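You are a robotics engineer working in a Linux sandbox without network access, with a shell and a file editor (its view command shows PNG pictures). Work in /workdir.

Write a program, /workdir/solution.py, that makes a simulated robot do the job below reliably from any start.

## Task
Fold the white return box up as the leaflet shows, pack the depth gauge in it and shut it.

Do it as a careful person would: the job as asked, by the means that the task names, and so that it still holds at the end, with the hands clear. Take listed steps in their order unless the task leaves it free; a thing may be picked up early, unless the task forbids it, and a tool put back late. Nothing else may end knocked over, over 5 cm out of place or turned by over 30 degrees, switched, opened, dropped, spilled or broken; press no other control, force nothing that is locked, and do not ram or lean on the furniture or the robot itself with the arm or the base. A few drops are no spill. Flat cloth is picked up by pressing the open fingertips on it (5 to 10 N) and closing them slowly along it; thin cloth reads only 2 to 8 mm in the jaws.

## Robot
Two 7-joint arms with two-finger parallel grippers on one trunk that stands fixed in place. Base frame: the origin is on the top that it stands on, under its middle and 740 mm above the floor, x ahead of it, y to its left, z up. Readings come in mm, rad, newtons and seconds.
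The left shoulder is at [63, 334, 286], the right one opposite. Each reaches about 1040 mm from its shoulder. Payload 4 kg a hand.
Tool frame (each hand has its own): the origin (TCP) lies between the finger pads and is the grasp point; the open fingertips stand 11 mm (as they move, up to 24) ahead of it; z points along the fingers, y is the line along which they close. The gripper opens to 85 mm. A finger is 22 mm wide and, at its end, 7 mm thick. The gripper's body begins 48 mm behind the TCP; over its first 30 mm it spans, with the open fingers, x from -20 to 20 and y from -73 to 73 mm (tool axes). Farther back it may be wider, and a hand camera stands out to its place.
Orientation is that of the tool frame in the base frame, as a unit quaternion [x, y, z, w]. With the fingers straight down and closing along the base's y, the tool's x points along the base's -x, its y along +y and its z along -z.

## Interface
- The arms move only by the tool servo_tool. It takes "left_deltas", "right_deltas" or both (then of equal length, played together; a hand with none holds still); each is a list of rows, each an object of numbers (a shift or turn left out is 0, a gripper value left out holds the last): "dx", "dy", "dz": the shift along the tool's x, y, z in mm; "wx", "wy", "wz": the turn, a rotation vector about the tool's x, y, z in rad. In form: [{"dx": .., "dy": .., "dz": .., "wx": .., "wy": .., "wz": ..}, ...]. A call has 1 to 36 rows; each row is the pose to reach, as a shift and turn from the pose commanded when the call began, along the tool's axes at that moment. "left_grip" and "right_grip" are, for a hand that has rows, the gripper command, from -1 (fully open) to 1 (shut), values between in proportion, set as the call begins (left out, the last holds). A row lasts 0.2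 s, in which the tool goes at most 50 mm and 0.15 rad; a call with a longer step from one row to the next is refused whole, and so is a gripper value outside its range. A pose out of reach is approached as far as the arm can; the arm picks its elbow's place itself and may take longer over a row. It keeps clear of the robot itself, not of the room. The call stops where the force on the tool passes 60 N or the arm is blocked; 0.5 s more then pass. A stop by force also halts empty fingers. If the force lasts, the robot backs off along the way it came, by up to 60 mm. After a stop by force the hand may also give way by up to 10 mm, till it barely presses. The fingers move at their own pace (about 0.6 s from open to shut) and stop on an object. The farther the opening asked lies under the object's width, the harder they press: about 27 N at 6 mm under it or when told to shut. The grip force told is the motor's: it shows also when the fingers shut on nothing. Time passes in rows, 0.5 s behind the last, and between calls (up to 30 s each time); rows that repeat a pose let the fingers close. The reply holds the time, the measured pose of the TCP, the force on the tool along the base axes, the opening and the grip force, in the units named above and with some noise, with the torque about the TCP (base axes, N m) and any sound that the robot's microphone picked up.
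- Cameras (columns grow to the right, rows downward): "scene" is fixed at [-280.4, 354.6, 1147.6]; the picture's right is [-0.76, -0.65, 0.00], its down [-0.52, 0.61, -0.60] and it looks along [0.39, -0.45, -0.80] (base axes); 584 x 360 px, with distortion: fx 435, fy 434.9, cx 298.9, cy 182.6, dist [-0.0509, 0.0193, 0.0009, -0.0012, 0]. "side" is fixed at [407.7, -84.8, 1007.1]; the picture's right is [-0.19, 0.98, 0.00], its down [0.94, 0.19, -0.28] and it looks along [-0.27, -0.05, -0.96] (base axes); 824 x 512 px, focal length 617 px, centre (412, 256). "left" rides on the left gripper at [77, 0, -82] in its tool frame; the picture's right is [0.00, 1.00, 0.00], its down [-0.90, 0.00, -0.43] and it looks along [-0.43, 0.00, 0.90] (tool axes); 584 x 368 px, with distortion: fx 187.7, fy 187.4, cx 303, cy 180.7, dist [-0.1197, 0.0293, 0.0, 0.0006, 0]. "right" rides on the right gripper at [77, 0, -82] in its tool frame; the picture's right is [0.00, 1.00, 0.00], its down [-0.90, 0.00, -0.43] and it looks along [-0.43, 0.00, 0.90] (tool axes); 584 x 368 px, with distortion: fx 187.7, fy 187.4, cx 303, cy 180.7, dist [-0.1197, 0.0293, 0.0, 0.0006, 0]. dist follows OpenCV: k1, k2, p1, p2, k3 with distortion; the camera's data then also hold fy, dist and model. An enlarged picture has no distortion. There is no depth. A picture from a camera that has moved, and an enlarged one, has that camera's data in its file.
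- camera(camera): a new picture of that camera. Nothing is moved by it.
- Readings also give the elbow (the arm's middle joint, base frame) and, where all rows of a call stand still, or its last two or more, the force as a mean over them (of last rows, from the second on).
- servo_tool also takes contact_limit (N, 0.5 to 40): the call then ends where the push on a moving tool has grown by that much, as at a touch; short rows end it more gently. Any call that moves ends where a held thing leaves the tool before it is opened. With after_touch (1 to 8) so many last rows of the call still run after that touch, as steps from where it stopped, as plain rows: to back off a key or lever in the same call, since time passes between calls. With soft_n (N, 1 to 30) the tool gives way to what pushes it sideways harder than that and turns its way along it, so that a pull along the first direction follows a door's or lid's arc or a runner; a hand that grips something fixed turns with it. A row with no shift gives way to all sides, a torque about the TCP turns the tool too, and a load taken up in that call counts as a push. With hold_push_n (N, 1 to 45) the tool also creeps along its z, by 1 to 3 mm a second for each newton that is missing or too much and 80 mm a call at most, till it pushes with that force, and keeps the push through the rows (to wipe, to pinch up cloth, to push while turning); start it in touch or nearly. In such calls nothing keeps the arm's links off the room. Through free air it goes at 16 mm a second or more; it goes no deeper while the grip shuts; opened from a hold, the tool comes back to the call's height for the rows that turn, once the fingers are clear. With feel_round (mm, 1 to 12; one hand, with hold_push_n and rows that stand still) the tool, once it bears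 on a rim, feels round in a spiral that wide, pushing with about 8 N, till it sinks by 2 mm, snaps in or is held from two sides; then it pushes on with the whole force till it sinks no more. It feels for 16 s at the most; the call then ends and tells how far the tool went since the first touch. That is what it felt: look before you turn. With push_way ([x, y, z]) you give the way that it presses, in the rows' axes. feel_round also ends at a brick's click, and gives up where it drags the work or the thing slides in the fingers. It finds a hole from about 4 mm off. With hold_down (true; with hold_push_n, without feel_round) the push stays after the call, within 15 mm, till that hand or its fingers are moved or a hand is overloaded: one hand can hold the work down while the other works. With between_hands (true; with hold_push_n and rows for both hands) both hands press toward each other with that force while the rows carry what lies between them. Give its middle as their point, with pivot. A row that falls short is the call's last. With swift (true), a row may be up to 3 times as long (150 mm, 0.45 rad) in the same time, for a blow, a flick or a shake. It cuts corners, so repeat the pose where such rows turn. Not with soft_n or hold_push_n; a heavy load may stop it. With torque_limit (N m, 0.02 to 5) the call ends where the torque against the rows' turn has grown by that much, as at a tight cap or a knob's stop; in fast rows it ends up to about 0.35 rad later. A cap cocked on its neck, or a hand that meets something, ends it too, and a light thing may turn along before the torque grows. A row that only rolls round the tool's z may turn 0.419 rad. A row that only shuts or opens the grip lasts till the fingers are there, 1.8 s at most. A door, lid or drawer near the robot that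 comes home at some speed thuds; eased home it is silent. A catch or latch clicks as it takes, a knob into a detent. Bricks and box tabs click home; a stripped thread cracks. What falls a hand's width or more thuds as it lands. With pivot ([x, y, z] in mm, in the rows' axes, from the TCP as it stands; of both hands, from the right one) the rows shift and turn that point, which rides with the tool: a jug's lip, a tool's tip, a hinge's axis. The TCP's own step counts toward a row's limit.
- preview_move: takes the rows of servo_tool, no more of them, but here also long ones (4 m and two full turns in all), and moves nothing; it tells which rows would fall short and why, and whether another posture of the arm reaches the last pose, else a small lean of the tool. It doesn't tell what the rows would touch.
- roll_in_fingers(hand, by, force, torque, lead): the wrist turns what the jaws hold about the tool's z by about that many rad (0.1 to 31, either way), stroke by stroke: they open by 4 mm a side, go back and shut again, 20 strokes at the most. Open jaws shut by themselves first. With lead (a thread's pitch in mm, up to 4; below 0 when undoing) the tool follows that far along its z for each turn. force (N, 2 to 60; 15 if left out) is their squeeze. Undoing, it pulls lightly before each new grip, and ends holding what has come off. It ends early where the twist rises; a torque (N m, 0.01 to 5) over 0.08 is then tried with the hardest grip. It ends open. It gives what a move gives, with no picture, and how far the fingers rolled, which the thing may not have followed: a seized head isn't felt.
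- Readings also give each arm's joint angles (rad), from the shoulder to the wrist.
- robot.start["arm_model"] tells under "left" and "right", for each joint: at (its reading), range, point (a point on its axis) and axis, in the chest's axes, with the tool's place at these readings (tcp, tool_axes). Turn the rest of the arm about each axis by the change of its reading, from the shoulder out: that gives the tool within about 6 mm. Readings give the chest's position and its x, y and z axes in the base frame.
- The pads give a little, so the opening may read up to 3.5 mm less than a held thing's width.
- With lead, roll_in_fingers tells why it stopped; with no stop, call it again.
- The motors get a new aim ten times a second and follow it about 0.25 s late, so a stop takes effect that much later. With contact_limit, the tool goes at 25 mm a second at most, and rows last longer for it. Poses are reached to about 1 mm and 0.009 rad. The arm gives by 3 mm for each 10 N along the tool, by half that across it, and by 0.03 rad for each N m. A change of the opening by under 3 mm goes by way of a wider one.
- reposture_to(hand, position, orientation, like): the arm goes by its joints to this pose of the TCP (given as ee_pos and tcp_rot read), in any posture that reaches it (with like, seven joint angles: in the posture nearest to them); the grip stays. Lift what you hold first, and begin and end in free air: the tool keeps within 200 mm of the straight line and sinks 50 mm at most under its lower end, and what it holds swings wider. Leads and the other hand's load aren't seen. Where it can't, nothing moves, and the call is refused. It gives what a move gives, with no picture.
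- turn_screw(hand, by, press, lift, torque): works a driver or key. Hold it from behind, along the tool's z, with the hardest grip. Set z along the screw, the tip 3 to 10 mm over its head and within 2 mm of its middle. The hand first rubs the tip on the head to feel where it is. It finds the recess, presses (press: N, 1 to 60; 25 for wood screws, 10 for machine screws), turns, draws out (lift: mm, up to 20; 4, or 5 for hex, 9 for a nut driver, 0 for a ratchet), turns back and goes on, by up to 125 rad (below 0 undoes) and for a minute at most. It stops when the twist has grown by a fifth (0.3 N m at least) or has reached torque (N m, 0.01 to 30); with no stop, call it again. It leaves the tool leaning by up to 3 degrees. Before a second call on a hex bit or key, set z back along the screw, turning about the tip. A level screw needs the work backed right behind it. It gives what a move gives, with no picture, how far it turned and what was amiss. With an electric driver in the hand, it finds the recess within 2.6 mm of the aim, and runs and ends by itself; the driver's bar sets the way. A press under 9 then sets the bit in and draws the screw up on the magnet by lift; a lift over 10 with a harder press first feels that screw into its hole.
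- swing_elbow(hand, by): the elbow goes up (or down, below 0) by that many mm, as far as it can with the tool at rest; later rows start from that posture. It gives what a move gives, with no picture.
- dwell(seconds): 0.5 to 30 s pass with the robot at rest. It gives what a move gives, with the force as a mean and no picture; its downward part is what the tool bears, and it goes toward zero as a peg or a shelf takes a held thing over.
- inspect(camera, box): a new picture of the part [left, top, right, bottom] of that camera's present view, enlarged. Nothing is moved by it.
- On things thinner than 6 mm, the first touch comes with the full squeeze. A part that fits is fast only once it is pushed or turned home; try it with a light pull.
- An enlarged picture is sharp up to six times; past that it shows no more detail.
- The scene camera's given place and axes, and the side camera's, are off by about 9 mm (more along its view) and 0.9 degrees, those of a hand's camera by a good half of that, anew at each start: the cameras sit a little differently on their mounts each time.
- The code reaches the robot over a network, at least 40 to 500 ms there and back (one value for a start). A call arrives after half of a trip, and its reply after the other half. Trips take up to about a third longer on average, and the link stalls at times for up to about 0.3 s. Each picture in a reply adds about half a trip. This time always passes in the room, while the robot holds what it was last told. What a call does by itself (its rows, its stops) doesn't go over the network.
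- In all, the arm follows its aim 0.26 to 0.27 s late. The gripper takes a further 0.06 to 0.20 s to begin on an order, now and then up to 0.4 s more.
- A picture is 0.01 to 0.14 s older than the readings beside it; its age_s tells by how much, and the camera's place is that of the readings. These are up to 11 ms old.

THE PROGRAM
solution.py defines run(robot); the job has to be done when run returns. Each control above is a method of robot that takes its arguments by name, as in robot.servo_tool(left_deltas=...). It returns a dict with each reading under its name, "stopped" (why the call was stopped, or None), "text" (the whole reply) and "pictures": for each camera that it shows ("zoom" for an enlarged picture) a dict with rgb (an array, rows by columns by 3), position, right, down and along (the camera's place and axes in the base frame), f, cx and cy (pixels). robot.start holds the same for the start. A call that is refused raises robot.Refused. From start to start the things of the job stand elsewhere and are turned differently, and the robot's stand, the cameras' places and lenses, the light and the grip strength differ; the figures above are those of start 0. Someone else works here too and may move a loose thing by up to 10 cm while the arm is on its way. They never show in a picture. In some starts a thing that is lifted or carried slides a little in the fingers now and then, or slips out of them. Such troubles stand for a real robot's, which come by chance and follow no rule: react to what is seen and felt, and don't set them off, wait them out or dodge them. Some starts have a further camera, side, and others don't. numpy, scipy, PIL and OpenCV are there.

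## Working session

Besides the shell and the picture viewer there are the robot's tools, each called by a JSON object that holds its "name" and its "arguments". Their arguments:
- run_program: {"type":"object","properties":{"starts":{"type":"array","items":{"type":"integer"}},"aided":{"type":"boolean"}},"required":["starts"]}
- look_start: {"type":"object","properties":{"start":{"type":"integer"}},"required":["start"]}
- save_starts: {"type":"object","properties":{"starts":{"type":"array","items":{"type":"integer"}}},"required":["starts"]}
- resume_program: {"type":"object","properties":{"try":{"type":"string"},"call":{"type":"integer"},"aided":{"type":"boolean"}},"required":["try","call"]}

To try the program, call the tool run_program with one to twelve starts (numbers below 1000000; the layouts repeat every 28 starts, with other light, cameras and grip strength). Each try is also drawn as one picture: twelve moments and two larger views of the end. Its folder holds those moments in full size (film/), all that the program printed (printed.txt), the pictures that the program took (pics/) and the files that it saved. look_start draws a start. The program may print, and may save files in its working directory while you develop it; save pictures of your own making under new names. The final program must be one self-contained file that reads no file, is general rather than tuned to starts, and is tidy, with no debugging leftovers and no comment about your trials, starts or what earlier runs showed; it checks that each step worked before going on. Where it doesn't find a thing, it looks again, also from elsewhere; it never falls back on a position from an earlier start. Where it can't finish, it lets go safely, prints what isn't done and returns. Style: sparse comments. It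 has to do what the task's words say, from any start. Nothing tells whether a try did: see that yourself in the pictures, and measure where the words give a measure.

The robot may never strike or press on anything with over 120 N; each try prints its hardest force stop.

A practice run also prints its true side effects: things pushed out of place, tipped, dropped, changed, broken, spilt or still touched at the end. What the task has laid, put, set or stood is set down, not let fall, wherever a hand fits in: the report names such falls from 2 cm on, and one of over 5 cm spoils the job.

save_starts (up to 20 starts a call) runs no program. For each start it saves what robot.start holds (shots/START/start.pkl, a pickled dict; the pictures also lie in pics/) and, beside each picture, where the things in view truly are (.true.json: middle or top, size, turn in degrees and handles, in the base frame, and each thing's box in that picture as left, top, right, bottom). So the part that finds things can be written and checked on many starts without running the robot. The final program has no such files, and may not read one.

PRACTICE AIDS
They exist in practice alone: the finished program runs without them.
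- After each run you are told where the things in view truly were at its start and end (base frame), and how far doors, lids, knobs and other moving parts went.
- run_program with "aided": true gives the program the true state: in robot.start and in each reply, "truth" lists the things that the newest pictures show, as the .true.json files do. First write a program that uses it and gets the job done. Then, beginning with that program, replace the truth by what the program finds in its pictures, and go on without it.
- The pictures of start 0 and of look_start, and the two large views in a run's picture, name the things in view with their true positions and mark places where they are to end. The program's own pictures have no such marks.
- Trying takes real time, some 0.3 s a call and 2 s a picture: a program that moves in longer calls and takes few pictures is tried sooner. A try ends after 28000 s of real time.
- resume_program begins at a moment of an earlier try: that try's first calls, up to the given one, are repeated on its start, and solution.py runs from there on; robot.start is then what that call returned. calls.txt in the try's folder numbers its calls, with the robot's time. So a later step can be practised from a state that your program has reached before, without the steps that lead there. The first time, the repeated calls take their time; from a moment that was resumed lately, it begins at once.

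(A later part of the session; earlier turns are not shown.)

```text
start 25: the program ran to its end; ended at 1844 s after 709 calls; force stops 3, the hardest at 72 N; side effects: pressed on the robot itself with the arm or base; picture: runs/075_start25/film.png
truly, at the start (base frame, mm): white return box middle [182.0, -85.0, 2.0], turned 111.0 degrees; depth gauge middle [187.0, 115.0, 10.0], turned 28.0 degrees; white return box inside top [180.0, -86.0, 3.0], turned 111.0 degrees; white return box left front ear middle [295.0, -149.0, 2.0], turned to -0.0 degrees (shut 90.0, open 0.0); white return box inner wall middle [300.0, -39.0, 2.0], turned to -0.0 degrees (shut 90.0, open 0.0); white return box left side middle [219.0, -180.0, 2.0], turned to 0.0 degrees (shut 90.0, open 0.0); white return box wall top middle [279.0, -47.0, 2.0], turned to -0.0 degrees (shut 90.0, open 0.0)
truly, at the end (base frame, mm): white return box middle [222.0, -546.0, 2.0], turned 170.0 degrees; white return box inside top [222.0, -547.0, 3.0], turned 170.0 degrees; white return box wall top middle [233.0, -488.0, 41.0], turned to 86.2 degrees (shut 90.0, open 0.0); white return box lid flap middle [200.0, -670.0, 118.0], turned to 67.7 degrees (shut 90.0, open 0.0); white return box front wall middle [233.0, -485.0, 21.0], turned to 89.2 degrees (shut 90.0, open 0.0); white return box inner wall middle [232.0, -492.0, 22.0], turned to 92.7 degrees (shut 90.0, open 0.0); white return box left front ear middle [289.0, -498.0, 21.0], turned to 89.5 degrees (shut 90.0, open 0.0); white return box right front ear middle [176.0, -478.0, 21.0], turned to 89.5 degrees (shut 90.0, open 0.0); white return box left side middle [303.0, -560.0, 21.0], turned to 89.9 degrees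 (shut 90.0, open 0.0); white return box right side middle [142.0, -531.0, 21.0], turned to 89.6 degrees (shut 90.0, open 0.0); white return box lid middle [202.0, -663.0, 55.0], turned to 70.7 degrees (shut 90.0, open 0.0); white return box left back ear middle [270.0, -616.0, 21.0], turned to 81.7 degrees (shut 90.0, open 0.0); white return box right back ear middle [153.0, -596.0, 21.0], turned to 82.0 degrees (shut 90.0, open 0.0); white return box left lid wing middle [288.0, -669.0, 61.0], turned to 50.0 degrees (shut 90.0, open 0.0); white return box right lid wing middle [117.0, -640.0, 61.0], turned to 41.4 degrees (shut 90.0, open 0.0); white return box back wall middle [208.0, -626.0, 2.0], turned to 0.0 degrees (shut 90.0, open 0.0)
truly, parts that move: white return box left front ear turns from 90 (shut) to 0 (open) degrees: -0 at the start, -73.3 to 149.5 on the way, 89.5 at the end; white return box inner wall turns from 90 (shut) to 0 (open) degrees: -0 at the start, -0.2 to 108.8 on the way, 92.7 at the end; white return box left side turns from 90 (shut) to 0 (open) degrees: 0 at the start, 0 to 159.2 on the way, 89.9 at the end; white return box wall top turns from 90 (shut) to 0 (open) degrees: -0 at the start, -0 to 137.9 on the way, 86.2 at the end; white return box front wall turns from 90 (shut) to 0 (open) degrees: -0 at the start, -0.1 to 90.7 on the way, 89.2 at the end; white return box left back ear turns from 90 (shut) to 0 (open) degrees: 0 at the start, -73.3 to 150.7 on the way, 81.7 at the end; white return box right front ear turns from 90 (shut) to 0 (open) degrees: -0 at the start, -70.5 to 146.7 on the way, 89.5 at the end; white return box back wall turns from 90 (shut) to 0 (open) degrees: -0 at the start, -0.3 to 10.9 on the way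, 0 at the end
mm and 0.017 rad)']
  > 222,120,-170 off 
9 FLAP t1244 222,120,-170 r5 r22
  L63   fla 66/67 
   REACH ["right hand out of reach, approached as far as the arm can: row 30 (row 30: the arm would meet the robot's body; short by 4.0 mm and 0.0 rad)"]
lid off the table: a pose was out of reach
   REACH ["right hand out of reach, approached as far as the arm can: row 2 (row 2: the arm would meet the robot's body; short by 17.0 mm and 0.017 rad)"]
lid off the table: a pose was out of reach
  > 218,-101,-170 off 
   elbow l 73 -> 48 1.4s
  > 219,-320,-170 off 
  > 239,-359,-170 off 
   elbow l 92 -> 46 1.8s
  > 200,-459,-221 off 
10 LID OFF THE TABLE t1544 200,-459,-221 r4 r28
  L76   bac 2/-0 lid 27/29 
  > 221,-539,-190 off 
11 BACK WALL t1625 221,-539,-190 r3 r20
  L81   bac 25/-0 rw 58/41 lid 33/61 
11 BACK WALL t1671 222,-541,-190 r3 r20
  L82 FAILED  bac 25/-0 rw 58/41 lid 33/61 
  L83 FAILED  bac 25/-0 rw 58/41 lid 33/61 
  L84  [-1.5  0.5  0.3] bac 28/-0 rw 58/41 lid 36/61 
  L85n   bac 27/-0 rw 58/41 lid 35/61 
   stop row 9 (right hand): the force on the tool passed its limit at 72 N (the reading 0,0,1 -1,2,8 do act
back wall: stopped in row 9 (right hand): the force on the tool passed its limit at 72 N (the readings are from after the stop); the commanded pose is now the measured one
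  L86   bac 35/0 rw 58/41 lid 33/71 
11 BACK WALL t1727 223,-543,170 r3 r19
  L87 FAILED  bac 35/0 rw 58/41 lid 33/71 
  L88 FAILED  bac 35/0 rw 58/41 lid 33/71 
  L89   bac 37/0 rw 58/41 lid 35/71 
  L90n   bac 36/0 rw 58/41 lid 35/70 
   stop row 9 (right hand): the force on the tool passed its limit at 68 N (the reading 0,1,1 -2,2,7 do act
back wall: stopped in row 9 (right hand): the force on the tool passed its limit at 68 N (the readings are from after the stop); the commanded pose is now the measured one
  L91   bac 32/0 rw 58/41 lid 36/71 
11 BACK WALL t1784 222,-544,170 r3 r19
  L92 FAILED  bac 32/0 rw 58/41 lid 36/71 
  L93 FAILED  bac 32/0 rw 58/41 lid 36/71 
  L94   bac 33/0 rw 58/41 lid 38/71 
  L95n   bac 33/0 rw 58/41 lid 38/70 
   stop row 9 (right hand): the force on the tool passed its limit at 67 N (the reading 0,0,2 -0,1,5 do act
back wall: stopped in row 9 (right hand): the force on the tool passed its limit at 67 N (the readings are from after the stop); the commanded pose is now the measured one
  L96   bac 35/0 rw 58/41 lid 33/71 
Stopped: dev abort. Not done: back wall, depth gauge, wings, flap and lid.
real 3120 cpu 395 elbows 20 [75.7 34.4  1.6]

start 20: the program ran to its end; ended at 1234 s after 471 calls; force stops 0; side effects: none; picture: runs/075_start20/film.png
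truly, at the start (base frame, mm): white return box middle [494.0, 324.0, 2.0], turned 138.0 degrees; depth gauge middle [735.0, 380.0, 10.0], turned 127.0 degrees; white return box inside top [492.0, 323.0, 3.0], turned 138.0 degrees; leaflet middle [299.0, 518.0, 133.0], turned 27.0 degrees; white return box right front ear middle [474.0, 453.0, 2.0], turned to -0.0 degrees (shut 90.0, open 0.0); white return box lid flap middle [340.0, 154.0, 2.0], turned to 0.0 degrees (shut 90.0, open 0.0); white return box left lid wing middle [455.0, 144.0, 2.0], turned to 0.0 degrees (shut 90.0, open 0.0); white return box right side middle [418.0, 392.0, 2.0], turned to 0.0 degrees (shut 90.0, open 0.0); white return box lid middle [388.0, 207.0, 2.0], turned to -0.0 degrees (shut 90.0, open 0.0); white return box wall top middle [563.0, 401.0, 2.0], turned to -0.0 degrees (shut 90.0, open 0.0); white return box right back ear middle [365.0, 332.0, 2.0], turned to 0.0 degrees (shut 90.0, open 0.0); white return box front wall middle [548.0, 384.0, 2.0], turned to -0.0 degrees (shut 90.0, open 0.0); white return box inner wall middle [578.0, 418.0, 2.0], turned to 0.0 degrees (shut 90.0, open 0.0); white return box left back ear middle [515.0, 197.0, 2.0], turned to 0.0 degrees (shut 90.0, open 0.0); white return box back wall middle [439.0, 264.0, 2.0], turned to -0.0 degrees (shut 90.0, open 0.0); white return box right lid wing middle [319.0, 266.0, 2.0], turned to 0.0 degrees (shut 90.0, open 0.0)
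truly, at the end (base frame, mm): white return box middle [360.0, -23.0, 2.0], turned 168.0 degrees; depth gauge middle [769.0, 356.0, 10.0], turned 117.0 degrees; white return box inside top [359.0, -24.0, 3.0], turned 168.0 degrees; white return box lid flap middle [362.0, -11.0, 47.0], turned to 68.8 degrees (shut 90.0, open 0.0); white return box wall top middle [372.0, 35.0, 41.0], turned to 81.2 degrees (shut 90.0, open 0.0); white return box right lid wing middle [269.0, -59.0, 45.0], turned to -75.1 degrees (shut 90.0, open 0.0); white return box lid middle [349.0, -72.0, 31.0], turned to 146.9 degrees (shut 90.0, open 0.0); white return box left lid wing middle [427.0, -92.0, 45.0], turned to -75.1 degrees (shut 90.0, open 0.0); white return box inner wall middle [371.0, 31.0, 22.0], turned to 97.6 degrees (shut 90.0, open 0.0); white return box front wall middle [373.0, 38.0, 21.0], turned to 89.2 degrees (shut 90.0, open 0.0); white return box right front ear middle [315.0, 46.0, 22.0], turned to 90.0 degrees (shut 90.0, open 0.0); white return box right side middle [279.0, -5.0, 21.0], turned to 87.7 degrees (shut 90.0, open 0.0); white return box left front ear middle [429.0, 22.0, 22.0], turned to 90.0 degrees (shut 90.0, open 0.0); white return box left side middle [440.0, -40.0, 21.0], turned to 87.7 degrees (shut 90.0, open 0.0); white return box right back ear middle [275.0, -41.0, 21.0], turned to 172.0 degrees (shut 90.0, open 0.0); white return box left back ear middle [430.0, -74.0, 21.0], turned to 172.0 degrees (shut 90.0, open 0.0)
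truly, parts that move: white return box right front ear turns from 90 (shut) to 0 (open) degrees: -0 at the start, -42.4 to 151.5 on the way, 90 at the end; white return box lid flap turns from 90 (shut) to 0 (open) degrees: 0 at the start, -0.1 to 127.1 on the way, 68.8 at the end; white return box left lid wing turns from 90 (shut) to 0 (open) degrees: 0 at the start, -75.4 to 113.4 on the way, -75.1 at the end; white return box right side turns from 90 (shut) to 0 (open) degrees: 0 at the start, 0 to 150.5 on the way, 87.7 at the end; white return box lid turns from 90 (shut) to 0 (open) degrees: -0 at the start, -0.3 to 147.2 on the way, 146.9 at the end; white return box wall top turns from 90 (shut) to 0 (open) degrees: -0 at the start, -0 to 139.4 on the way, 81.2 at the end; white return box right back ear turns from 90 (shut) to 0 (open) degrees: 0 at the start, -42.4 to 172 on the way, 172 at the end; white return box front wall turns from 90 (shut) to 0 (open) degrees: -0 at the start, -0.1 to 90.8 on the way, 89.2 at the end
0,126 l0 r30
   elbow r 70 -> 53 1.3s
  L6   rs 81/80 
1 LEFT SIDE t217 493,157,127 r3 r28
  L9   ls 84/80 
2 RIGHT EARS t272 492,157,127 l0 r26
  L12  [-0.3  1.7  0.6] rfe 80/83 rbe 81/82 
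  > 383,119,170 off 
3 LEFT EARS t367 383,119,170 l1 r30
   elbow r 51 -> 51 0.0s
  L17  [-0.1  1.7  0.3] lbe 79/81 lfe 81/81 
4 TOP t415 383,119,170 l0 r30
   elbow l 71 -> 71 1.1s
crease of the top: the finger lost the edge
  L20   top 12/14 
4 TOP t473 382,117,170 l0 r30
   elbow l 71 -> 71 1.2s
  L23   top 78/75 
5 FRONT WALL t524 382,116,170 l0 r30
  L25n FAILED  
  L26   top 67/66 fro 44/44 
6 INNER WALL t574 382,116,170 l3 r29
   stop row 9 (left hand): the held thing left the tool -0,2,0 -0,-0,2 do act
  L29   top 78/62 fro 52/52 inn 45/22 
6 INNER WALL t636 378,101,170 l3 r29
  L30   top 78/62 inn 45/22 
  L31n   top 78/62 inn 45/22 
   stop row 5 (left hand): the held thing left the tool 0,-0,2 -0,-2,3 do act
   stop row 4 (left hand): the held thing left the tool -1,-0,0 -1,-1,2 do act
   heard click, click
  L32   top 82/80 fro 89/89 inn 96/98 
7 LEFT WING t708 378,103,170 l0 r8
  L35  [-0.3  1.5  0.6] lw 58/60 
8 RIGHT WING t777 374,105,171 l0 r10
   elbow l 86 -> 75 1.2s
crease of the right wing: the finger lost the edge
  L38  [-0.5  1.9  0.3] rw 0/8 
8 RIGHT WING t839 377,105,170 l0 r8
  L41   rw 54/58 
9 FLAP t886 379,104,170 r3 r14
  L44   fla 68/68 
10 LID OFF THE TABLE t946 380,104,169 r4 r26
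   elbow r 46 -> 46 0.0s
  L47   lid 28/30 bac 2/0 
11 BACK WALL t994 380,105,170 r3 r29
   elbow r 117 -> 53 2.0s
  L50   lid 57/59 bac 2/-0 
11 BACK WALL t1043 381,104,170 r3 r28
   elbow r 50 -> 50 0.0s
  L53  [-0.2  2.   0.4] lw 58/3 lid 32/71 bac 34/0 rw 58/2 
11 BACK WALL t1096 372,54,169 r3 r29
  L54   lw 58/3 lid 32/71 bac 34/0 rw 58/2 
  L55n FAILED  lw 58/3 lid 32/71 bac 34/-0 rw 58/2 
  L56  [-1.5  1.1  0.7] lw 58/-75 lid 30/147 rbe 82/172 lbe 82/172 bac 43/6 rw 58/-75 
  L57 FAILED [-1.5  1.1  0.7] lw 58/-75 lid 33/147 rbe 82/172 lbe 82/172 bac 47/6 rw 58/-75 
  L58 FAILED [-1.5  1.1  0.7] lw 58/-75 lid 33/147 rbe 82/172 lbe 82/172 bac 47/6 rw 58/-75 
  L59 FAILED [-1.5  1.1  0.7] lw 58/-75 lid 33/147 rbe 82/172 lbe 82/172 bac 47/6 rw 58/-75 
  L60 FAILED [-1.5  1.1  0.7] lw 58/-75 lid 33/147 rbe 82/172 lbe 82/172 bac 47/6 rw 58/-75 
  L61 FAILED [-1.5  1.1  0.7] lw 58/-75 lid 33/147 rbe 82/172 lbe 82/172 bac 47/6 rw 58/-75 
Stopped: the box was lost from sight. Not done: depth gauge, wings, flap and lid.
real 2304 cpu 255 elbows 15 [76.9 39.4  1.7]

start 7: the program ran to its end; ended at 683 s after 303 calls; force stops 0; side effects: none; picture: runs/075_start7/film.png
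truly, at the start (base frame, mm): white return box middle [190.0, -243.0, 2.0], turned -68.0 degrees; depth gauge middle [268.0, -431.0, 10.0], turned -139.0 degrees; white return box inside top [192.0, -243.0, 3.0], turned -68.0 degrees; leaflet middle [365.0, 59.0, 133.0], turned -42.0 degrees; white return box left lid wing middle [305.0, -100.0, 2.0], turned to 0.0 degrees (shut 90.0, open 0.0); white return box lid flap middle [403.0, -159.0, 2.0], turned to 0.0 degrees (shut 90.0, open 0.0); white return box lid middle [336.0, -186.0, 2.0], turned to -0.0 degrees (shut 90.0, open 0.0); white return box left back ear middle [228.0, -120.0, 2.0], turned to 0.0 degrees (shut 90.0, open 0.0); white return box back wall middle [266.0, -213.0, 2.0], turned to -0.0 degrees (shut 90.0, open 0.0); white return box right lid wing middle [372.0, -269.0, 2.0], turned to 0.0 degrees (shut 90.0, open 0.0); white return box left side middle [153.0, -149.0, 2.0], turned to 0.0 degrees (shut 90.0, open 0.0); white return box right back ear middle [302.0, -308.0, 2.0], turned to 0.0 degrees (shut 90.0, open 0.0); white return box right side middle [227.0, -337.0, 2.0], turned to 0.0 degrees (shut 90.0, open 0.0)
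truly, at the end (base frame, mm): white return box middle [378.0, -395.0, 2.0], turned -32.0 degrees; depth gauge middle [399.0, -650.0, 10.0], turned 180.0 degrees; white return box inside top [379.0, -394.0, 3.0], turned -32.0 degrees; white return box left back ear middle [356.0, -309.0, 25.0], turned to 80.7 degrees (shut 90.0, open 0.0); white return box right back ear middle [464.0, -377.0, 25.0], turned to 82.9 degrees (shut 90.0, open 0.0); white return box left side middle [305.0, -350.0, 21.0], turned to 78.3 degrees (shut 90.0, open 0.0); white return box back wall middle [421.0, -326.0, 2.0], turned to 0.1 degrees (shut 90.0, open 0.0); white return box right side middle [451.0, -440.0, 21.0], turned to 78.2 degrees (shut 90.0, open 0.0); white return box left front ear middle [292.0, -416.0, 25.0], turned to 78.4 degrees (shut 90.0, open 0.0); white return box right front ear middle [398.0, -480.0, 25.0], turned to 82.2 degrees (shut 90.0, open 0.0); white return box lid middle [461.0, -262.0, 2.0], turned to -0.1 degrees (shut 90.0, open 0.0); white return box front wall middle [335.0, -464.0, 2.0], turned to 0.0 degrees (shut 90.0, open 0.0); white return box inner wall middle [311.0, -503.0, 2.0], turned to 0.3 degrees (shut 90.0, open 0.0); white return box wall top middle [323.0, -484.0, 2.0], turned to 0.1 degrees (shut 90.0, open 0.0); white return box left lid wing middle [384.0, -211.0, 2.0], turned to 0.2 degrees (shut 90.0, open 0.0); white return box right lid wing middle [540.0, -307.0, 2.0], turned to 0.2 degrees (shut 90.0, open 0.0)
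truly, parts that move: white return box left lid wing turns from 90 (shut) to 0 (open) degrees: 0 at the start, 0 to 0.3 on the way, 0.2 at the end; white return box lid flap turns from 90 (shut) to 0 (open) degrees: 0 at the start, 0 to 0 on the way, 0 at the end; white return box lid turns from 90 (shut) to 0 (open) degrees: -0 at the start, -0.3 to 0.1 on the way, -0.1 at the end; white return box left back ear turns from 90 (shut) to 0 (open) degrees: 0 at the start, -27.3 to 149 on the way, 80.7 at the end; white return box back wall turns from 90 (shut) to 0 (open) degrees: -0 at the start, -0.1 to 0.3 on the way, 0.1 at the end; white return box right lid wing turns from 90 (shut) to 0 (open) degrees: 0 at the start, 0 to 0.2 on the way, 0.2 at the end; white return box left side turns from 90 (shut) to 0 (open) degrees: 0 at the start, 0 to 146.2 on the way, 78.3 at the end; white return box right back ear turns from 90 (shut) to 0 (open) degrees: 0 at the start, -44.9 to 153.2 on the way, 82.9 at the end
prebend True
  gauge 268,-424,228 -> 400,-650,180
  L0  [-0.5 -5.2 -0.4] 
   elbow l 52 -> 45 1.0s
  L1  [-1.1 -3.  -0.5] 
  L2  [-0.4 -2.3 -0.2] 
  > 287,-264,-125 off 27,-24,55
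  L3  [-1.3 -2.8 -0.2] 
   stop row 3 (left hand): the held thing left the tool -0,0,-1 0,1,1 slide rise
  > 370,-284,-164 off 50,16,46
   elbow l 70 -> 70 0.9s
   stop row 3 (right hand): the held thing left the tool 0,-1,0 -0,0,2 slide rise
  > 350,-297,-179 off 10,3,11
   stop row 3 (right hand): the held thing left the tool 0,-2,0 2,-0,3 slide rise
  > 330,-303,163 off 10,-3,13
0 LEFT SIDE t205 330,-303,163 r5 r28
  L12   ls 81/78 
  L13   lbe -28/-10 lfe -28/-10 
  L14   lbe -28/-10 lfe -28/-10 
  > 342,-300,150 off 
1 RIGHT SIDE t294 342,-300,150 l2 r29
  L15   lbe -28/-10 lfe -28/-10 
  L16n   lbe -28/-10 lfe -28/-10 
  L17   lbe -28/-10 rs 79/80 lfe -28/-10 
2 LEFT EARS t340 344,-304,151 r5 r28
  L18   lbe -28/-10 lfe -28/-10 
  L19n   lbe -28/-10 lfe -28/-10 
  L20   lbe 80/81 lfe 95/79 
  L22  [-2.5 -1.4 -0.3] 
  > 338,-315,280 off 
  > 365,-400,329 off 
3 RIGHT EARS t438 365,-400,329 r5 r28
  L27   rbe 81/83 rfe 83/82 
4 TOP t479 366,-400,330 r4 r29
crease of the top: the finger lost the edge
  L30  [ 0.1 -2.1 -0.1] top 2/0 
4 TOP t534 371,-400,329 r4 r29
  L31  [-0.  -2.5  0.1] 
crease of the top: the finger lost the edge
  L33   top 2/-0 
4 TOP t584 375,-399,329 r4 r29
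crease of the top: the finger lost the edge
  L36  [ 0.4 -2.  -0.6] top 2/0 
4 TOP t632 376,-398,328 r4 r29
  L38n  [ 0.9 -2.3 -0.6] 
crease of the top: the finger lost the edge
  L39  [ 0.1 -2.   0.2] top 0/0 
Stopped: dev abort. Not done: crease of the top, front wall, inner wall, crease of the left wing, crease of the right wing, crease of the flap, lid off the table, back wall, depth gauge, wings, flap and lid.
real 1397 cpu 134 elbows 6 [77.7 43.1  1.4]

start 27: the program ran to its end; ended at 1097 s after 456 calls; force stops 0; side effects: none; picture: runs/075_start27/film.png
truly, at the start (base frame, mm): white return box middle [241.0, -110.0, 2.0], turned 81.0 degrees; depth gauge middle [244.0, 254.0, 10.0], turned 22.0 degrees; white return box inside top [240.0, -110.0, 3.0], turned 81.0 degrees; white return box inner wall middle [366.0, -131.0, 2.0], turned to -0.0 degrees (shut 90.0, open 0.0); white return box wall top middle [344.0, -127.0, 2.0], turned to -0.0 degrees (shut 90.0, open 0.0); white return box left front ear middle [306.0, -223.0, 2.0], turned to -0.0 degrees (shut 90.0, open 0.0); white return box front wall middle [321.0, -123.0, 2.0], turned to -0.0 degrees (shut 90.0, open 0.0); white return box right front ear middle [339.0, -24.0, 2.0], turned to -0.0 degrees (shut 90.0, open 0.0); white return box left side middle [225.0, -210.0, 2.0], turned to 0.0 degrees (shut 90.0, open 0.0); white return box right side middle [257.0, -10.0, 2.0], turned to 0.0 degrees (shut 90.0, open 0.0)
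truly, at the end (base frame, mm): white return box middle [292.0, 132.0, 2.0], turned -10.0 degrees; depth gauge middle [296.0, -501.0, 10.0], turned -90.0 degrees; white return box inside top [292.0, 134.0, 3.0], turned -10.0 degrees; white return box wall top middle [281.0, 75.0, 41.0], turned to 83.5 degrees (shut 90.0, open 0.0); white return box inner wall middle [282.0, 78.0, 22.0], turned to 95.4 degrees (shut 90.0, open 0.0); white return box front wall middle [281.0, 71.0, 21.0], turned to 89.3 degrees (shut 90.0, open 0.0); white return box lid flap middle [321.0, 290.0, 107.0], turned to 62.4 degrees (shut 90.0, open 0.0); white return box right front ear middle [337.0, 65.0, 20.0], turned to 89.5 degrees (shut 90.0, open 0.0); white return box left front ear middle [226.0, 85.0, 20.0], turned to 89.5 degrees (shut 90.0, open 0.0); white return box right side middle [372.0, 118.0, 21.0], turned to 91.1 degrees (shut 90.0, open 0.0); white return box left side middle [212.0, 147.0, 21.0], turned to 91.0 degrees (shut 90.0, open 0.0); white return box right back ear middle [361.0, 182.0, 20.0], turned to 81.3 degrees (shut 90.0, open 0.0); white return box left back ear middle [245.0, 203.0, 20.0], turned to 82.4 degrees (shut 90.0, open 0.0); white return box lid middle [316.0, 264.0, 47.0], turned to 54.1 degrees (shut 90.0, open 0.0); white return box back wall middle [307.0, 212.0, 2.0], turned to -0.1 degrees (shut 90.0, open 0.0); white return box right lid wing middle [405.0, 246.0, 52.0], turned to 19.3 degrees (shut 90.0, open 0.0)
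truly, parts that move: white return box inner wall turns from 90 (shut) to 0 (open) degrees: -0 at the start, -0 to 109.3 on the way, 95.4 at the end; white return box wall top turns from 90 (shut) to 0 (open) degrees: -0 at the start, -0 to 139.2 on the way, 83.5 at the end; white return box left front ear turns from 90 (shut) to 0 (open) degrees: -0 at the start, -47.1 to 150.5 on the way, 89.5 at the end; white return box front wall turns from 90 (shut) to 0 (open) degrees: -0 at the start, -0.1 to 90.7 on the way, 89.3 at the end; white return box right front ear turns from 90 (shut) to 0 (open) degrees: -0 at the start, -46.4 to 148.7 on the way, 89.5 at the end; white return box left side turns from 90 (shut) to 0 (open) degrees: 0 at the start, 0 to 152 on the way, 91 at the end; white return box right side turns from 90 (shut) to 0 (open) degrees: 0 at the start, -0.1 to 151.8 on the way, 91.1 at the end; white return box left back ear turns from 90 (shut) to 0 (open) degrees: 0 at the start, -47.1 to 152.3 on the way, 82.4 at the end
0
  > 259,-83,40 off 
  > 277,-21,10 off 
3 RIGHT EARS t423 277,-21,10 l0 r21
  L23   rfe 94/81 rbe 83/81 
4 TOP t477 276,-20,10 r5 r25
  L26   top 76/75 
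5 FRONT WALL t530 275,-19,9 r5 r26
  L29   top 68/66 fro 42/43 
6 INNER WALL t573 274,-18,8 r8 r6
   stop row 5 (right hand): the held thing left the tool -0,2,5 0,0,0 do act
   heard click, click
  L32  [2.3 0.6 0.4] inn 96/97 top 82/82 fro 89/89 
7 LEFT WING t628 277,-17,9 r3 r23
  L35   lw 52/58 
8 RIGHT WING t684 277,-19,8 l1 r26
  L38   rw 51/57 
  > 281,61,-10 off 
9 FLAP t764 281,61,-10 l0 r17
  L43  [-1.7  0.1  0.3] fla 70/70 
10 LID OFF THE TABLE t806 278,59,-10 l2 r14
  L46   bac 0/0 lid 26/27 
11 BACK WALL t844 279,59,-10 l1 r26
  L48n FAILED  
  L49   bac 2/-0 lid 56/59 
11 BACK WALL t892 280,59,-10 l1 r26
  L51n FAILED [-1.7 -0.1  0.6] 
  L52   bac 35/1 lw 58/20 rw 58/19 lid 33/72 
11 BACK WALL t938 292,130,-11 l0 r22
  L53 FAILED  bac 35/1 lw 58/20 rw 58/19 lid 33/72 
  L54 FAILED  bac 35/1 lw 58/20 rw 58/19 lid 33/72 
  L55   bac 41/1 lw 58/20 rw 58/19 lid 38/72 
  L56n FAILED  bac 41/1 lw 58/20 rw 58/19 lid 38/72 
   REACH ['left hand out of reach, approached as far as the arm can: row 6 (row 6: joint 6, 7 at its end (1 is at the shoulder); short by 27.0 mm and 0.0 rad)']
  L57   bac 16/-0 lw 58/20 rw 58/19 lid 35/54 
11 BACK WALL t1016 292,132,-10 l0 r6
   REACH ['left hand out of reach, approached as far as the arm can: row 3 (row 3: joint 6, 7 at its end (1 is at the shoulder); short by 7.0 mm and 0.0 rad)']
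   REACH ['left hand out of reach, approached as far as the arm can: row 1']
   elbow l 504 -> 504 0.9s
   REACH ['left hand out of reach, approached as far as the arm can: row 1 (row 1: joint 6, 7 at its end (1 is at the shoulder); short by 10.0 mm and 0.0 rad)']
   REACH ['left hand out of reach, approached as far as the arm can: row 1 (row 1: joint 6, 7 at its end (1 is at the shoulder); short by 30.0 mm and 0.0 rad)']
  L58 FAILED  bac 16/-1 lw 58/20 rw 58/19 lid 35/54 
  L59 FAILED  bac 16/-1 lw 58/20 rw 58/19 lid 35/54 
  L60   bac 18/-1 lw 58/20 rw 58/19 lid 37/54 
  L61n   bac 19/-0 lw 58/20 rw 58/19 lid 38/54 
   REACH ['left hand out of reach, approached as far as the arm can: row 19 (row 19: joint 6, 7 at its end (1 is at the shoulder); short by 4.0 mm and 0.052 rad)']
back wall: a pose was out of reach
  L62   bac 17/-0 lw 58/20 rw 58/19 lid 35/54 
Stopped: dev abort. Not done: back wall, depth gauge, wings, flap and lid.
real 2106 cpu 260 elbows 10 [118.7  80.4   1.4]

start 17: the program ran to its end; ended at 1438 s after 525 calls; force stops 0; side effects: none; picture: runs/075_start17/film.png
truly, at the start (base frame, mm): white return box middle [173.0, -65.0, 2.0], turned 143.0 degrees; depth gauge middle [131.0, 129.0, 10.0], turned 55.0 degrees; white return box inside top [172.0, -66.0, 3.0], turned 143.0 degrees; white return box left front ear middle [303.0, -60.0, 2.0], turned to -0.0 degrees (shut 90.0, open 0.0); white return box left side middle [254.0, -126.0, 2.0], turned to 0.0 degrees (shut 90.0, open 0.0); white return box left back ear middle [205.0, -190.0, 2.0], turned to 0.0 degrees (shut 90.0, open 0.0); white return box front wall middle [222.0, 0.0, 2.0], turned to -0.0 degrees (shut 90.0, open 0.0); white return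 box wall top middle [236.0, 18.0, 2.0], turned to -0.0 degrees (shut 90.0, open 0.0); white return box inner wall middle [250.0, 36.0, 2.0], turned to 0.0 degrees (shut 90.0, open 0.0); white return box left lid wing middle [149.0, -247.0, 2.0], turned to 0.0 degrees (shut 90.0, open 0.0); white return box back wall middle [124.0, -130.0, 2.0], turned to -0.0 degrees (shut 90.0, open 0.0)
truly, at the end (base frame, mm): white return box middle [278.0, 40.0, 2.0], turned -10.0 degrees; depth gauge middle [277.0, 37.0, 13.0], turned -11.0 degrees; white return box inside top [278.0, 42.0, 3.0], turned -10.0 degrees; white return box lid middle [279.0, 45.0, 38.0], turned to 92.0 degrees (shut 90.0, open 0.0); white return box wall top middle [267.0, -17.0, 41.0], turned to 83.9 degrees (shut 90.0, open 0.0); white return box back wall middle [289.0, 101.0, 21.0], turned to 90.6 degrees (shut 90.0, open 0.0); white return box inner wall middle [268.0, -13.0, 22.0], turned to 95.0 degrees (shut 90.0, open 0.0); white return box lid flap middle [269.0, -10.0, 20.0], turned to 88.3 degrees (shut 90.0, open 0.0); white return box front wall middle [267.0, -20.0, 21.0], turned to 89.2 degrees (shut 90.0, open 0.0); white return box right lid wing middle [355.0, 29.0, 24.0], turned to 87.1 degrees (shut 90.0, open 0.0); white return box left lid wing middle [202.0, 57.0, 24.0], turned to 87.0 degrees (shut 90.0, open 0.0); white return box right back ear middle [347.0, 87.0, 21.0], turned to 90.0 degrees (shut 90.0, open 0.0); white return box right side middle [358.0, 26.0, 21.0], turned to 89.5 degrees (shut 90.0, open 0.0); white return box left back ear middle [230.0, 108.0, 21.0], turned to 90.0 degrees (shut 90.0, open 0.0); white return box left side middle [197.0, 55.0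, 21.0], turned to 89.3 degrees (shut 90.0, open 0.0); white return box right front ear middle [324.0, -27.0, 21.0], turned to 89.5 degrees (shut 90.0, open 0.0)
truly, parts that move: white return box left front ear turns from 90 (shut) to 0 (open) degrees: -0 at the start, -68.8 to 151.2 on the way, 89.6 at the end; white return box left side turns from 90 (shut) to 0 (open) degrees: 0 at the start, -0.1 to 158 on the way, 89.3 at the end; white return box left back ear turns from 90 (shut) to 0 (open) degrees: 0 at the start, -68.7 to 148.5 on the way, 90 at the end; white return box front wall turns from 90 (shut) to 0 (open) degrees: -0 at the start, -0 to 90.8 on the way, 89.2 at the end; white return box wall top turns from 90 (shut) to 0 (open) degrees: -0 at the start, -0 to 141.3 on the way, 83.9 at the end; white return box inner wall turns from 90 (shut) to 0 (open) degrees: 0 at the start, 0 to 107.8 on the way, 95 at the end; white return box left lid wing turns from 90 (shut) to 0 (open) degrees: 0 at the start, 0 to 110.9 on the way, 87 at the end; white return box back wall turns from 90 (shut) to 0 (open) degrees: -0 at the start, -0.2 to 90.7 on the way, 90.6 at the end
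prebend False
  gauge 128,116,60 -> 250,-500,-90
  > 211,-75,139 off -9,5,9
  > 219,-76,132 off 
   elbow l 131 -> 46 2.2s
0 LEFT SIDE t232 219,-76,132 r3 r21
  L8   ls 81/83 
1 RIGHT SIDE t296 220,-75,132 l0 r12
  L11   rs 84/83 
  > 263,100,200 off 
2 RIGHT EARS t394 263,100,200 r4 r19
   elbow l 103 -> 51 1.9s
  L16   rfe 81/83 rbe 82/84 
3 LEFT EARS t455 262,101,200 l1 r19
  L19   lfe 82/83 lbe 82/81 
  > 263,-122,180 off 
4 TOP t548 263,-122,180 l1 r26
   elbow r 51 -> 46 1.4s
   elbow l 59 -> 46 1.6s
  L23n FAILED  
  L24  [-1.7 -0.8  0.2] top 78/76 
5 FRONT WALL t619 262,-123,180 l1 r27
  L26n FAILED [-1.7 -1.8  0.2] 
  L27  [-1.6 -1.5 -0.4] fro 41/44 top 74/72 
6 INNER WALL t673 262,-125,181 l1 r27
   elbow r 47 -> 47 1.3s
   stop row 9 (left hand): the held thing left the tool -1,0,1 -1,-1,4 do act
   heard click, click
  L30  [ 2.5 -0.6 -1.5] fro 88/89 top 82/80 inn 96/99 
  > 256,101,182 off 
7 LEFT WING t807 256,101,182 l0 r29
  L35   lw 54/59 
  > 261,279,180 off 
8 RIGHT WING t884 261,279,180 r4 r29
  L40   rw 54/58 
9 FLAP t932 262,280,180 r5 r26
   elbow r 179 -> 51 2.6s
  L43   fla 67/68 
  > 241,242,209 off 
  > 240,179,310 off 
10 LID OFF THE TABLE t1083 240,179,310 l3 r20
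  L50   bac 24/24 
11 BACK WALL t1129 240,179,309 l1 r20
  L52n  [-2.1 -2.3  0.6] 
  L53   bac 46/48 lid 25/23 
12 DEPTH GAUGE t1186 240,179,309 r0 r21
  gauge 247,-500,270 -> 236,176,309
  > 281,42,350 off 
13 WINGS t1293 281,42,350 l0 r15
  L60   lw 85/85 bac 90/89 lid 55/55 rw 85/87 
14 FLAP AND LID t1361 278,40,350 l1 r17
  L63  [ 3.  -0.9 -0.4] bac 93/91 lid 91/92 fla 88/88 
The box is folded, packed and shut.
real 2507 cpu 275 elbows 16 [82.4 40.3  1.8]

start 11: the program ran to its end; ended at 1219 s after 564 calls; force stops 0; side effects: none; picture: runs/075_start11/film.png
truly, at the start (base frame, mm): white return box middle [240.0, -339.0, 2.0], turned -57.0 degrees; depth gauge middle [477.0, -412.0, 10.0], turned 79.0 degrees; white return box inside top [242.0, -338.0, 3.0], turned -57.0 degrees; leaflet middle [531.0, -110.0, 133.0], turned -44.0 degrees; white return box lid flap middle [431.0, -212.0, 2.0], turned to 0.0 degrees (shut 90.0, open 0.0); white return box left lid wing middle [323.0, -174.0, 2.0], turned to 0.0 degrees (shut 90.0, open 0.0); white return box lid middle [371.0, -252.0, 2.0], turned to -0.0 degrees (shut 90.0, open 0.0); white return box left back ear middle [252.0, -210.0, 2.0], turned to 0.0 degrees (shut 90.0, open 0.0); white return box right lid wing middle [424.0, -327.0, 2.0], turned to 0.0 degrees (shut 90.0, open 0.0); white return box back wall middle [308.0, -294.0, 2.0], turned to -0.0 degrees (shut 90.0, open 0.0); white return box right back ear middle [363.0, -378.0, 2.0], turned to 0.0 degrees (shut 90.0, open 0.0); white return box right side middle [296.0, -423.0, 2.0], turned to 0.0 degrees (shut 90.0, open 0.0); white return box left side middle [184.0, -254.0, 2.0], turned to 0.0 degrees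 (shut 90.0, open 0.0); white return box right front ear middle [227.0, -468.0, 2.0], turned to -0.0 degrees (shut 90.0, open 0.0)
truly, at the end (base frame, mm): white return box middle [366.0, -382.0, 2.0], turned 140.0 degrees; depth gauge middle [371.0, -376.0, 13.0], turned 140.0 degrees; white return box inside top [365.0, -383.0, 3.0], turned 140.0 degrees; white return box lid middle [363.0, -385.0, 38.0], turned to 92.2 degrees (shut 90.0, open 0.0); white return box wall top middle [404.0, -337.0, 41.0], turned to 86.4 degrees (shut 90.0, open 0.0); white return box back wall middle [327.0, -429.0, 21.0], turned to 90.6 degrees (shut 90.0, open 0.0); white return box inner wall middle [401.0, -339.0, 22.0], turned to 92.6 degrees (shut 90.0, open 0.0); white return box lid flap middle [399.0, -342.0, 20.0], turned to 88.1 degrees (shut 90.0, open 0.0); white return box front wall middle [406.0, -334.0, 21.0], turned to 89.2 degrees (shut 90.0, open 0.0); white return box right lid wing middle [305.0, -334.0, 23.0], turned to 87.0 degrees (shut 90.0, open 0.0); white return box left lid wing middle [424.0, -433.0, 23.0], turned to 87.0 degrees (shut 90.0, open 0.0); white return box right back ear middle [283.0, -388.0, 21.0], turned to 90.0 degrees (shut 90.0, open 0.0); white return box left back ear middle [375.0, -464.0, 21.0], turned to 90.0 degrees (shut 90.0, open 0.0); white return box right side middle [303.0, -329.0, 21.0], turned to 89.3 degrees (shut 90.0, open 0.0); white return box left side middle [429.0, -434.0, 21.0], turned to 89.3 degrees (shut 90.0, open 0.0); white return box left front ear middle [448.0, -373.0, 21.0], turned to 89.5 degrees (shut 90.0, open 0.0)
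truly, parts that move: white return box lid flap turns from 90 (shut) to 0 (open) degrees: 0 at the start, 0 to 131.9 on the way, 88.1 at the end; white return box left lid wing turns from 90 (shut) to 0 (open) degrees: 0 at the start, 0 to 112 on the way, 87 at the end; white return box lid turns from 90 (shut) to 0 (open) degrees: -0 at the start, -0.4 to 92.2 on the way, 92.2 at the end; white return box left back ear turns from 90 (shut) to 0 (open) degrees: 0 at the start, -42.1 to 154 on the way, 90 at the end; white return box right lid wing turns from 90 (shut) to 0 (open) degrees: 0 at the start, -0.1 to 109.4 on the way, 87 at the end; white return box back wall turns from 90 (shut) to 0 (open) degrees: -0 at the start, -0.2 to 90.6 on the way, 90.6 at the end; white return box right back ear turns from 90 (shut) to 0 (open) degrees: 0 at the start, -38.8 to 147.9 on the way, 90 at the end; white return box right side turns from 90 (shut) to 0 (open) degrees: 0 at the start, 0 to 149.7 on the way, 89.3 at the end
prebend False
  gauge 484,-408,84 -> 600,-550,90
  L1  [2.4 0.4 0.6] 
  > 198,-379,-114 off -82,-39,66
  > 210,-433,-130 off -50,-13,30
   elbow r 55 -> 50 1.1s
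  > 225,-459,-141 off -15,1,9
  > 298,-342,160 off -22,-22,20
   elbow r 97 -> 87 1.0s
  L10  [ 2.4 -0.3  0.2] 
  > 318,-320,144 off 
   elbow r 93 -> 51 1.5s
0 LEFT SIDE t242 318,-320,144 r5 r28
  L14   ls 80/80 
1 RIGHT SIDE t304 317,-320,144 l2 r23
  L15  [2.6 0.6 0.5] 
  L17  [2.5 0.6 0.3] rs 80/80 
2 LEFT EARS t348 319,-321,145 r5 r28
  L20   lbe 80/84 lfe 83/83 
  > 305,-319,260 off 
  > 277,-379,290 off 
  > 322,-423,320 off 
3 RIGHT EARS t484 322,-423,320 r5 r25
  L29  [ 1.5 -0.6  0. ] rbe 79/80 rfe 82/82 
4 TOP t527 324,-424,320 r4 r20
crease of the top: the finger lost the edge
  L32   top 7/12 
4 TOP t583 327,-421,319 r4 r20
  L35   top 76/75 
5 FRONT WALL t632 330,-420,319 r4 r11
  L38  [ 1.2  1.6 -0. ] fro 39/41 top 74/69 
6 INNER WALL t678 332,-419,-41 r7 r8
   stop row 6 (right hand): the held thing left the tool -2,1,3 1,0,0 do act
   heard click, click
  L41  [ 1.6 -0.6 -0.1] fro 88/89 top 94/82 inn 95/97 
7 LEFT WING t734 334,-421,-41 l0 r12
  L42  [ 2.2 -0.7 -0.1] 
  L43n  [ 2.9 -1.6  0.1] 
  L44  [ 2.3 -0.5  0.5] lw 55/59 
8 RIGHT WING t785 337,-424,-40 r3 r11
  L47   rw 53/58 
  > 322,-320,40 off 
9 FLAP t867 322,-320,40 l0 r25
  L52  [ 3.4 -0.4 -0.2] fla 62/71 
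  L53  [ 2.4  0.2 -0.2] 
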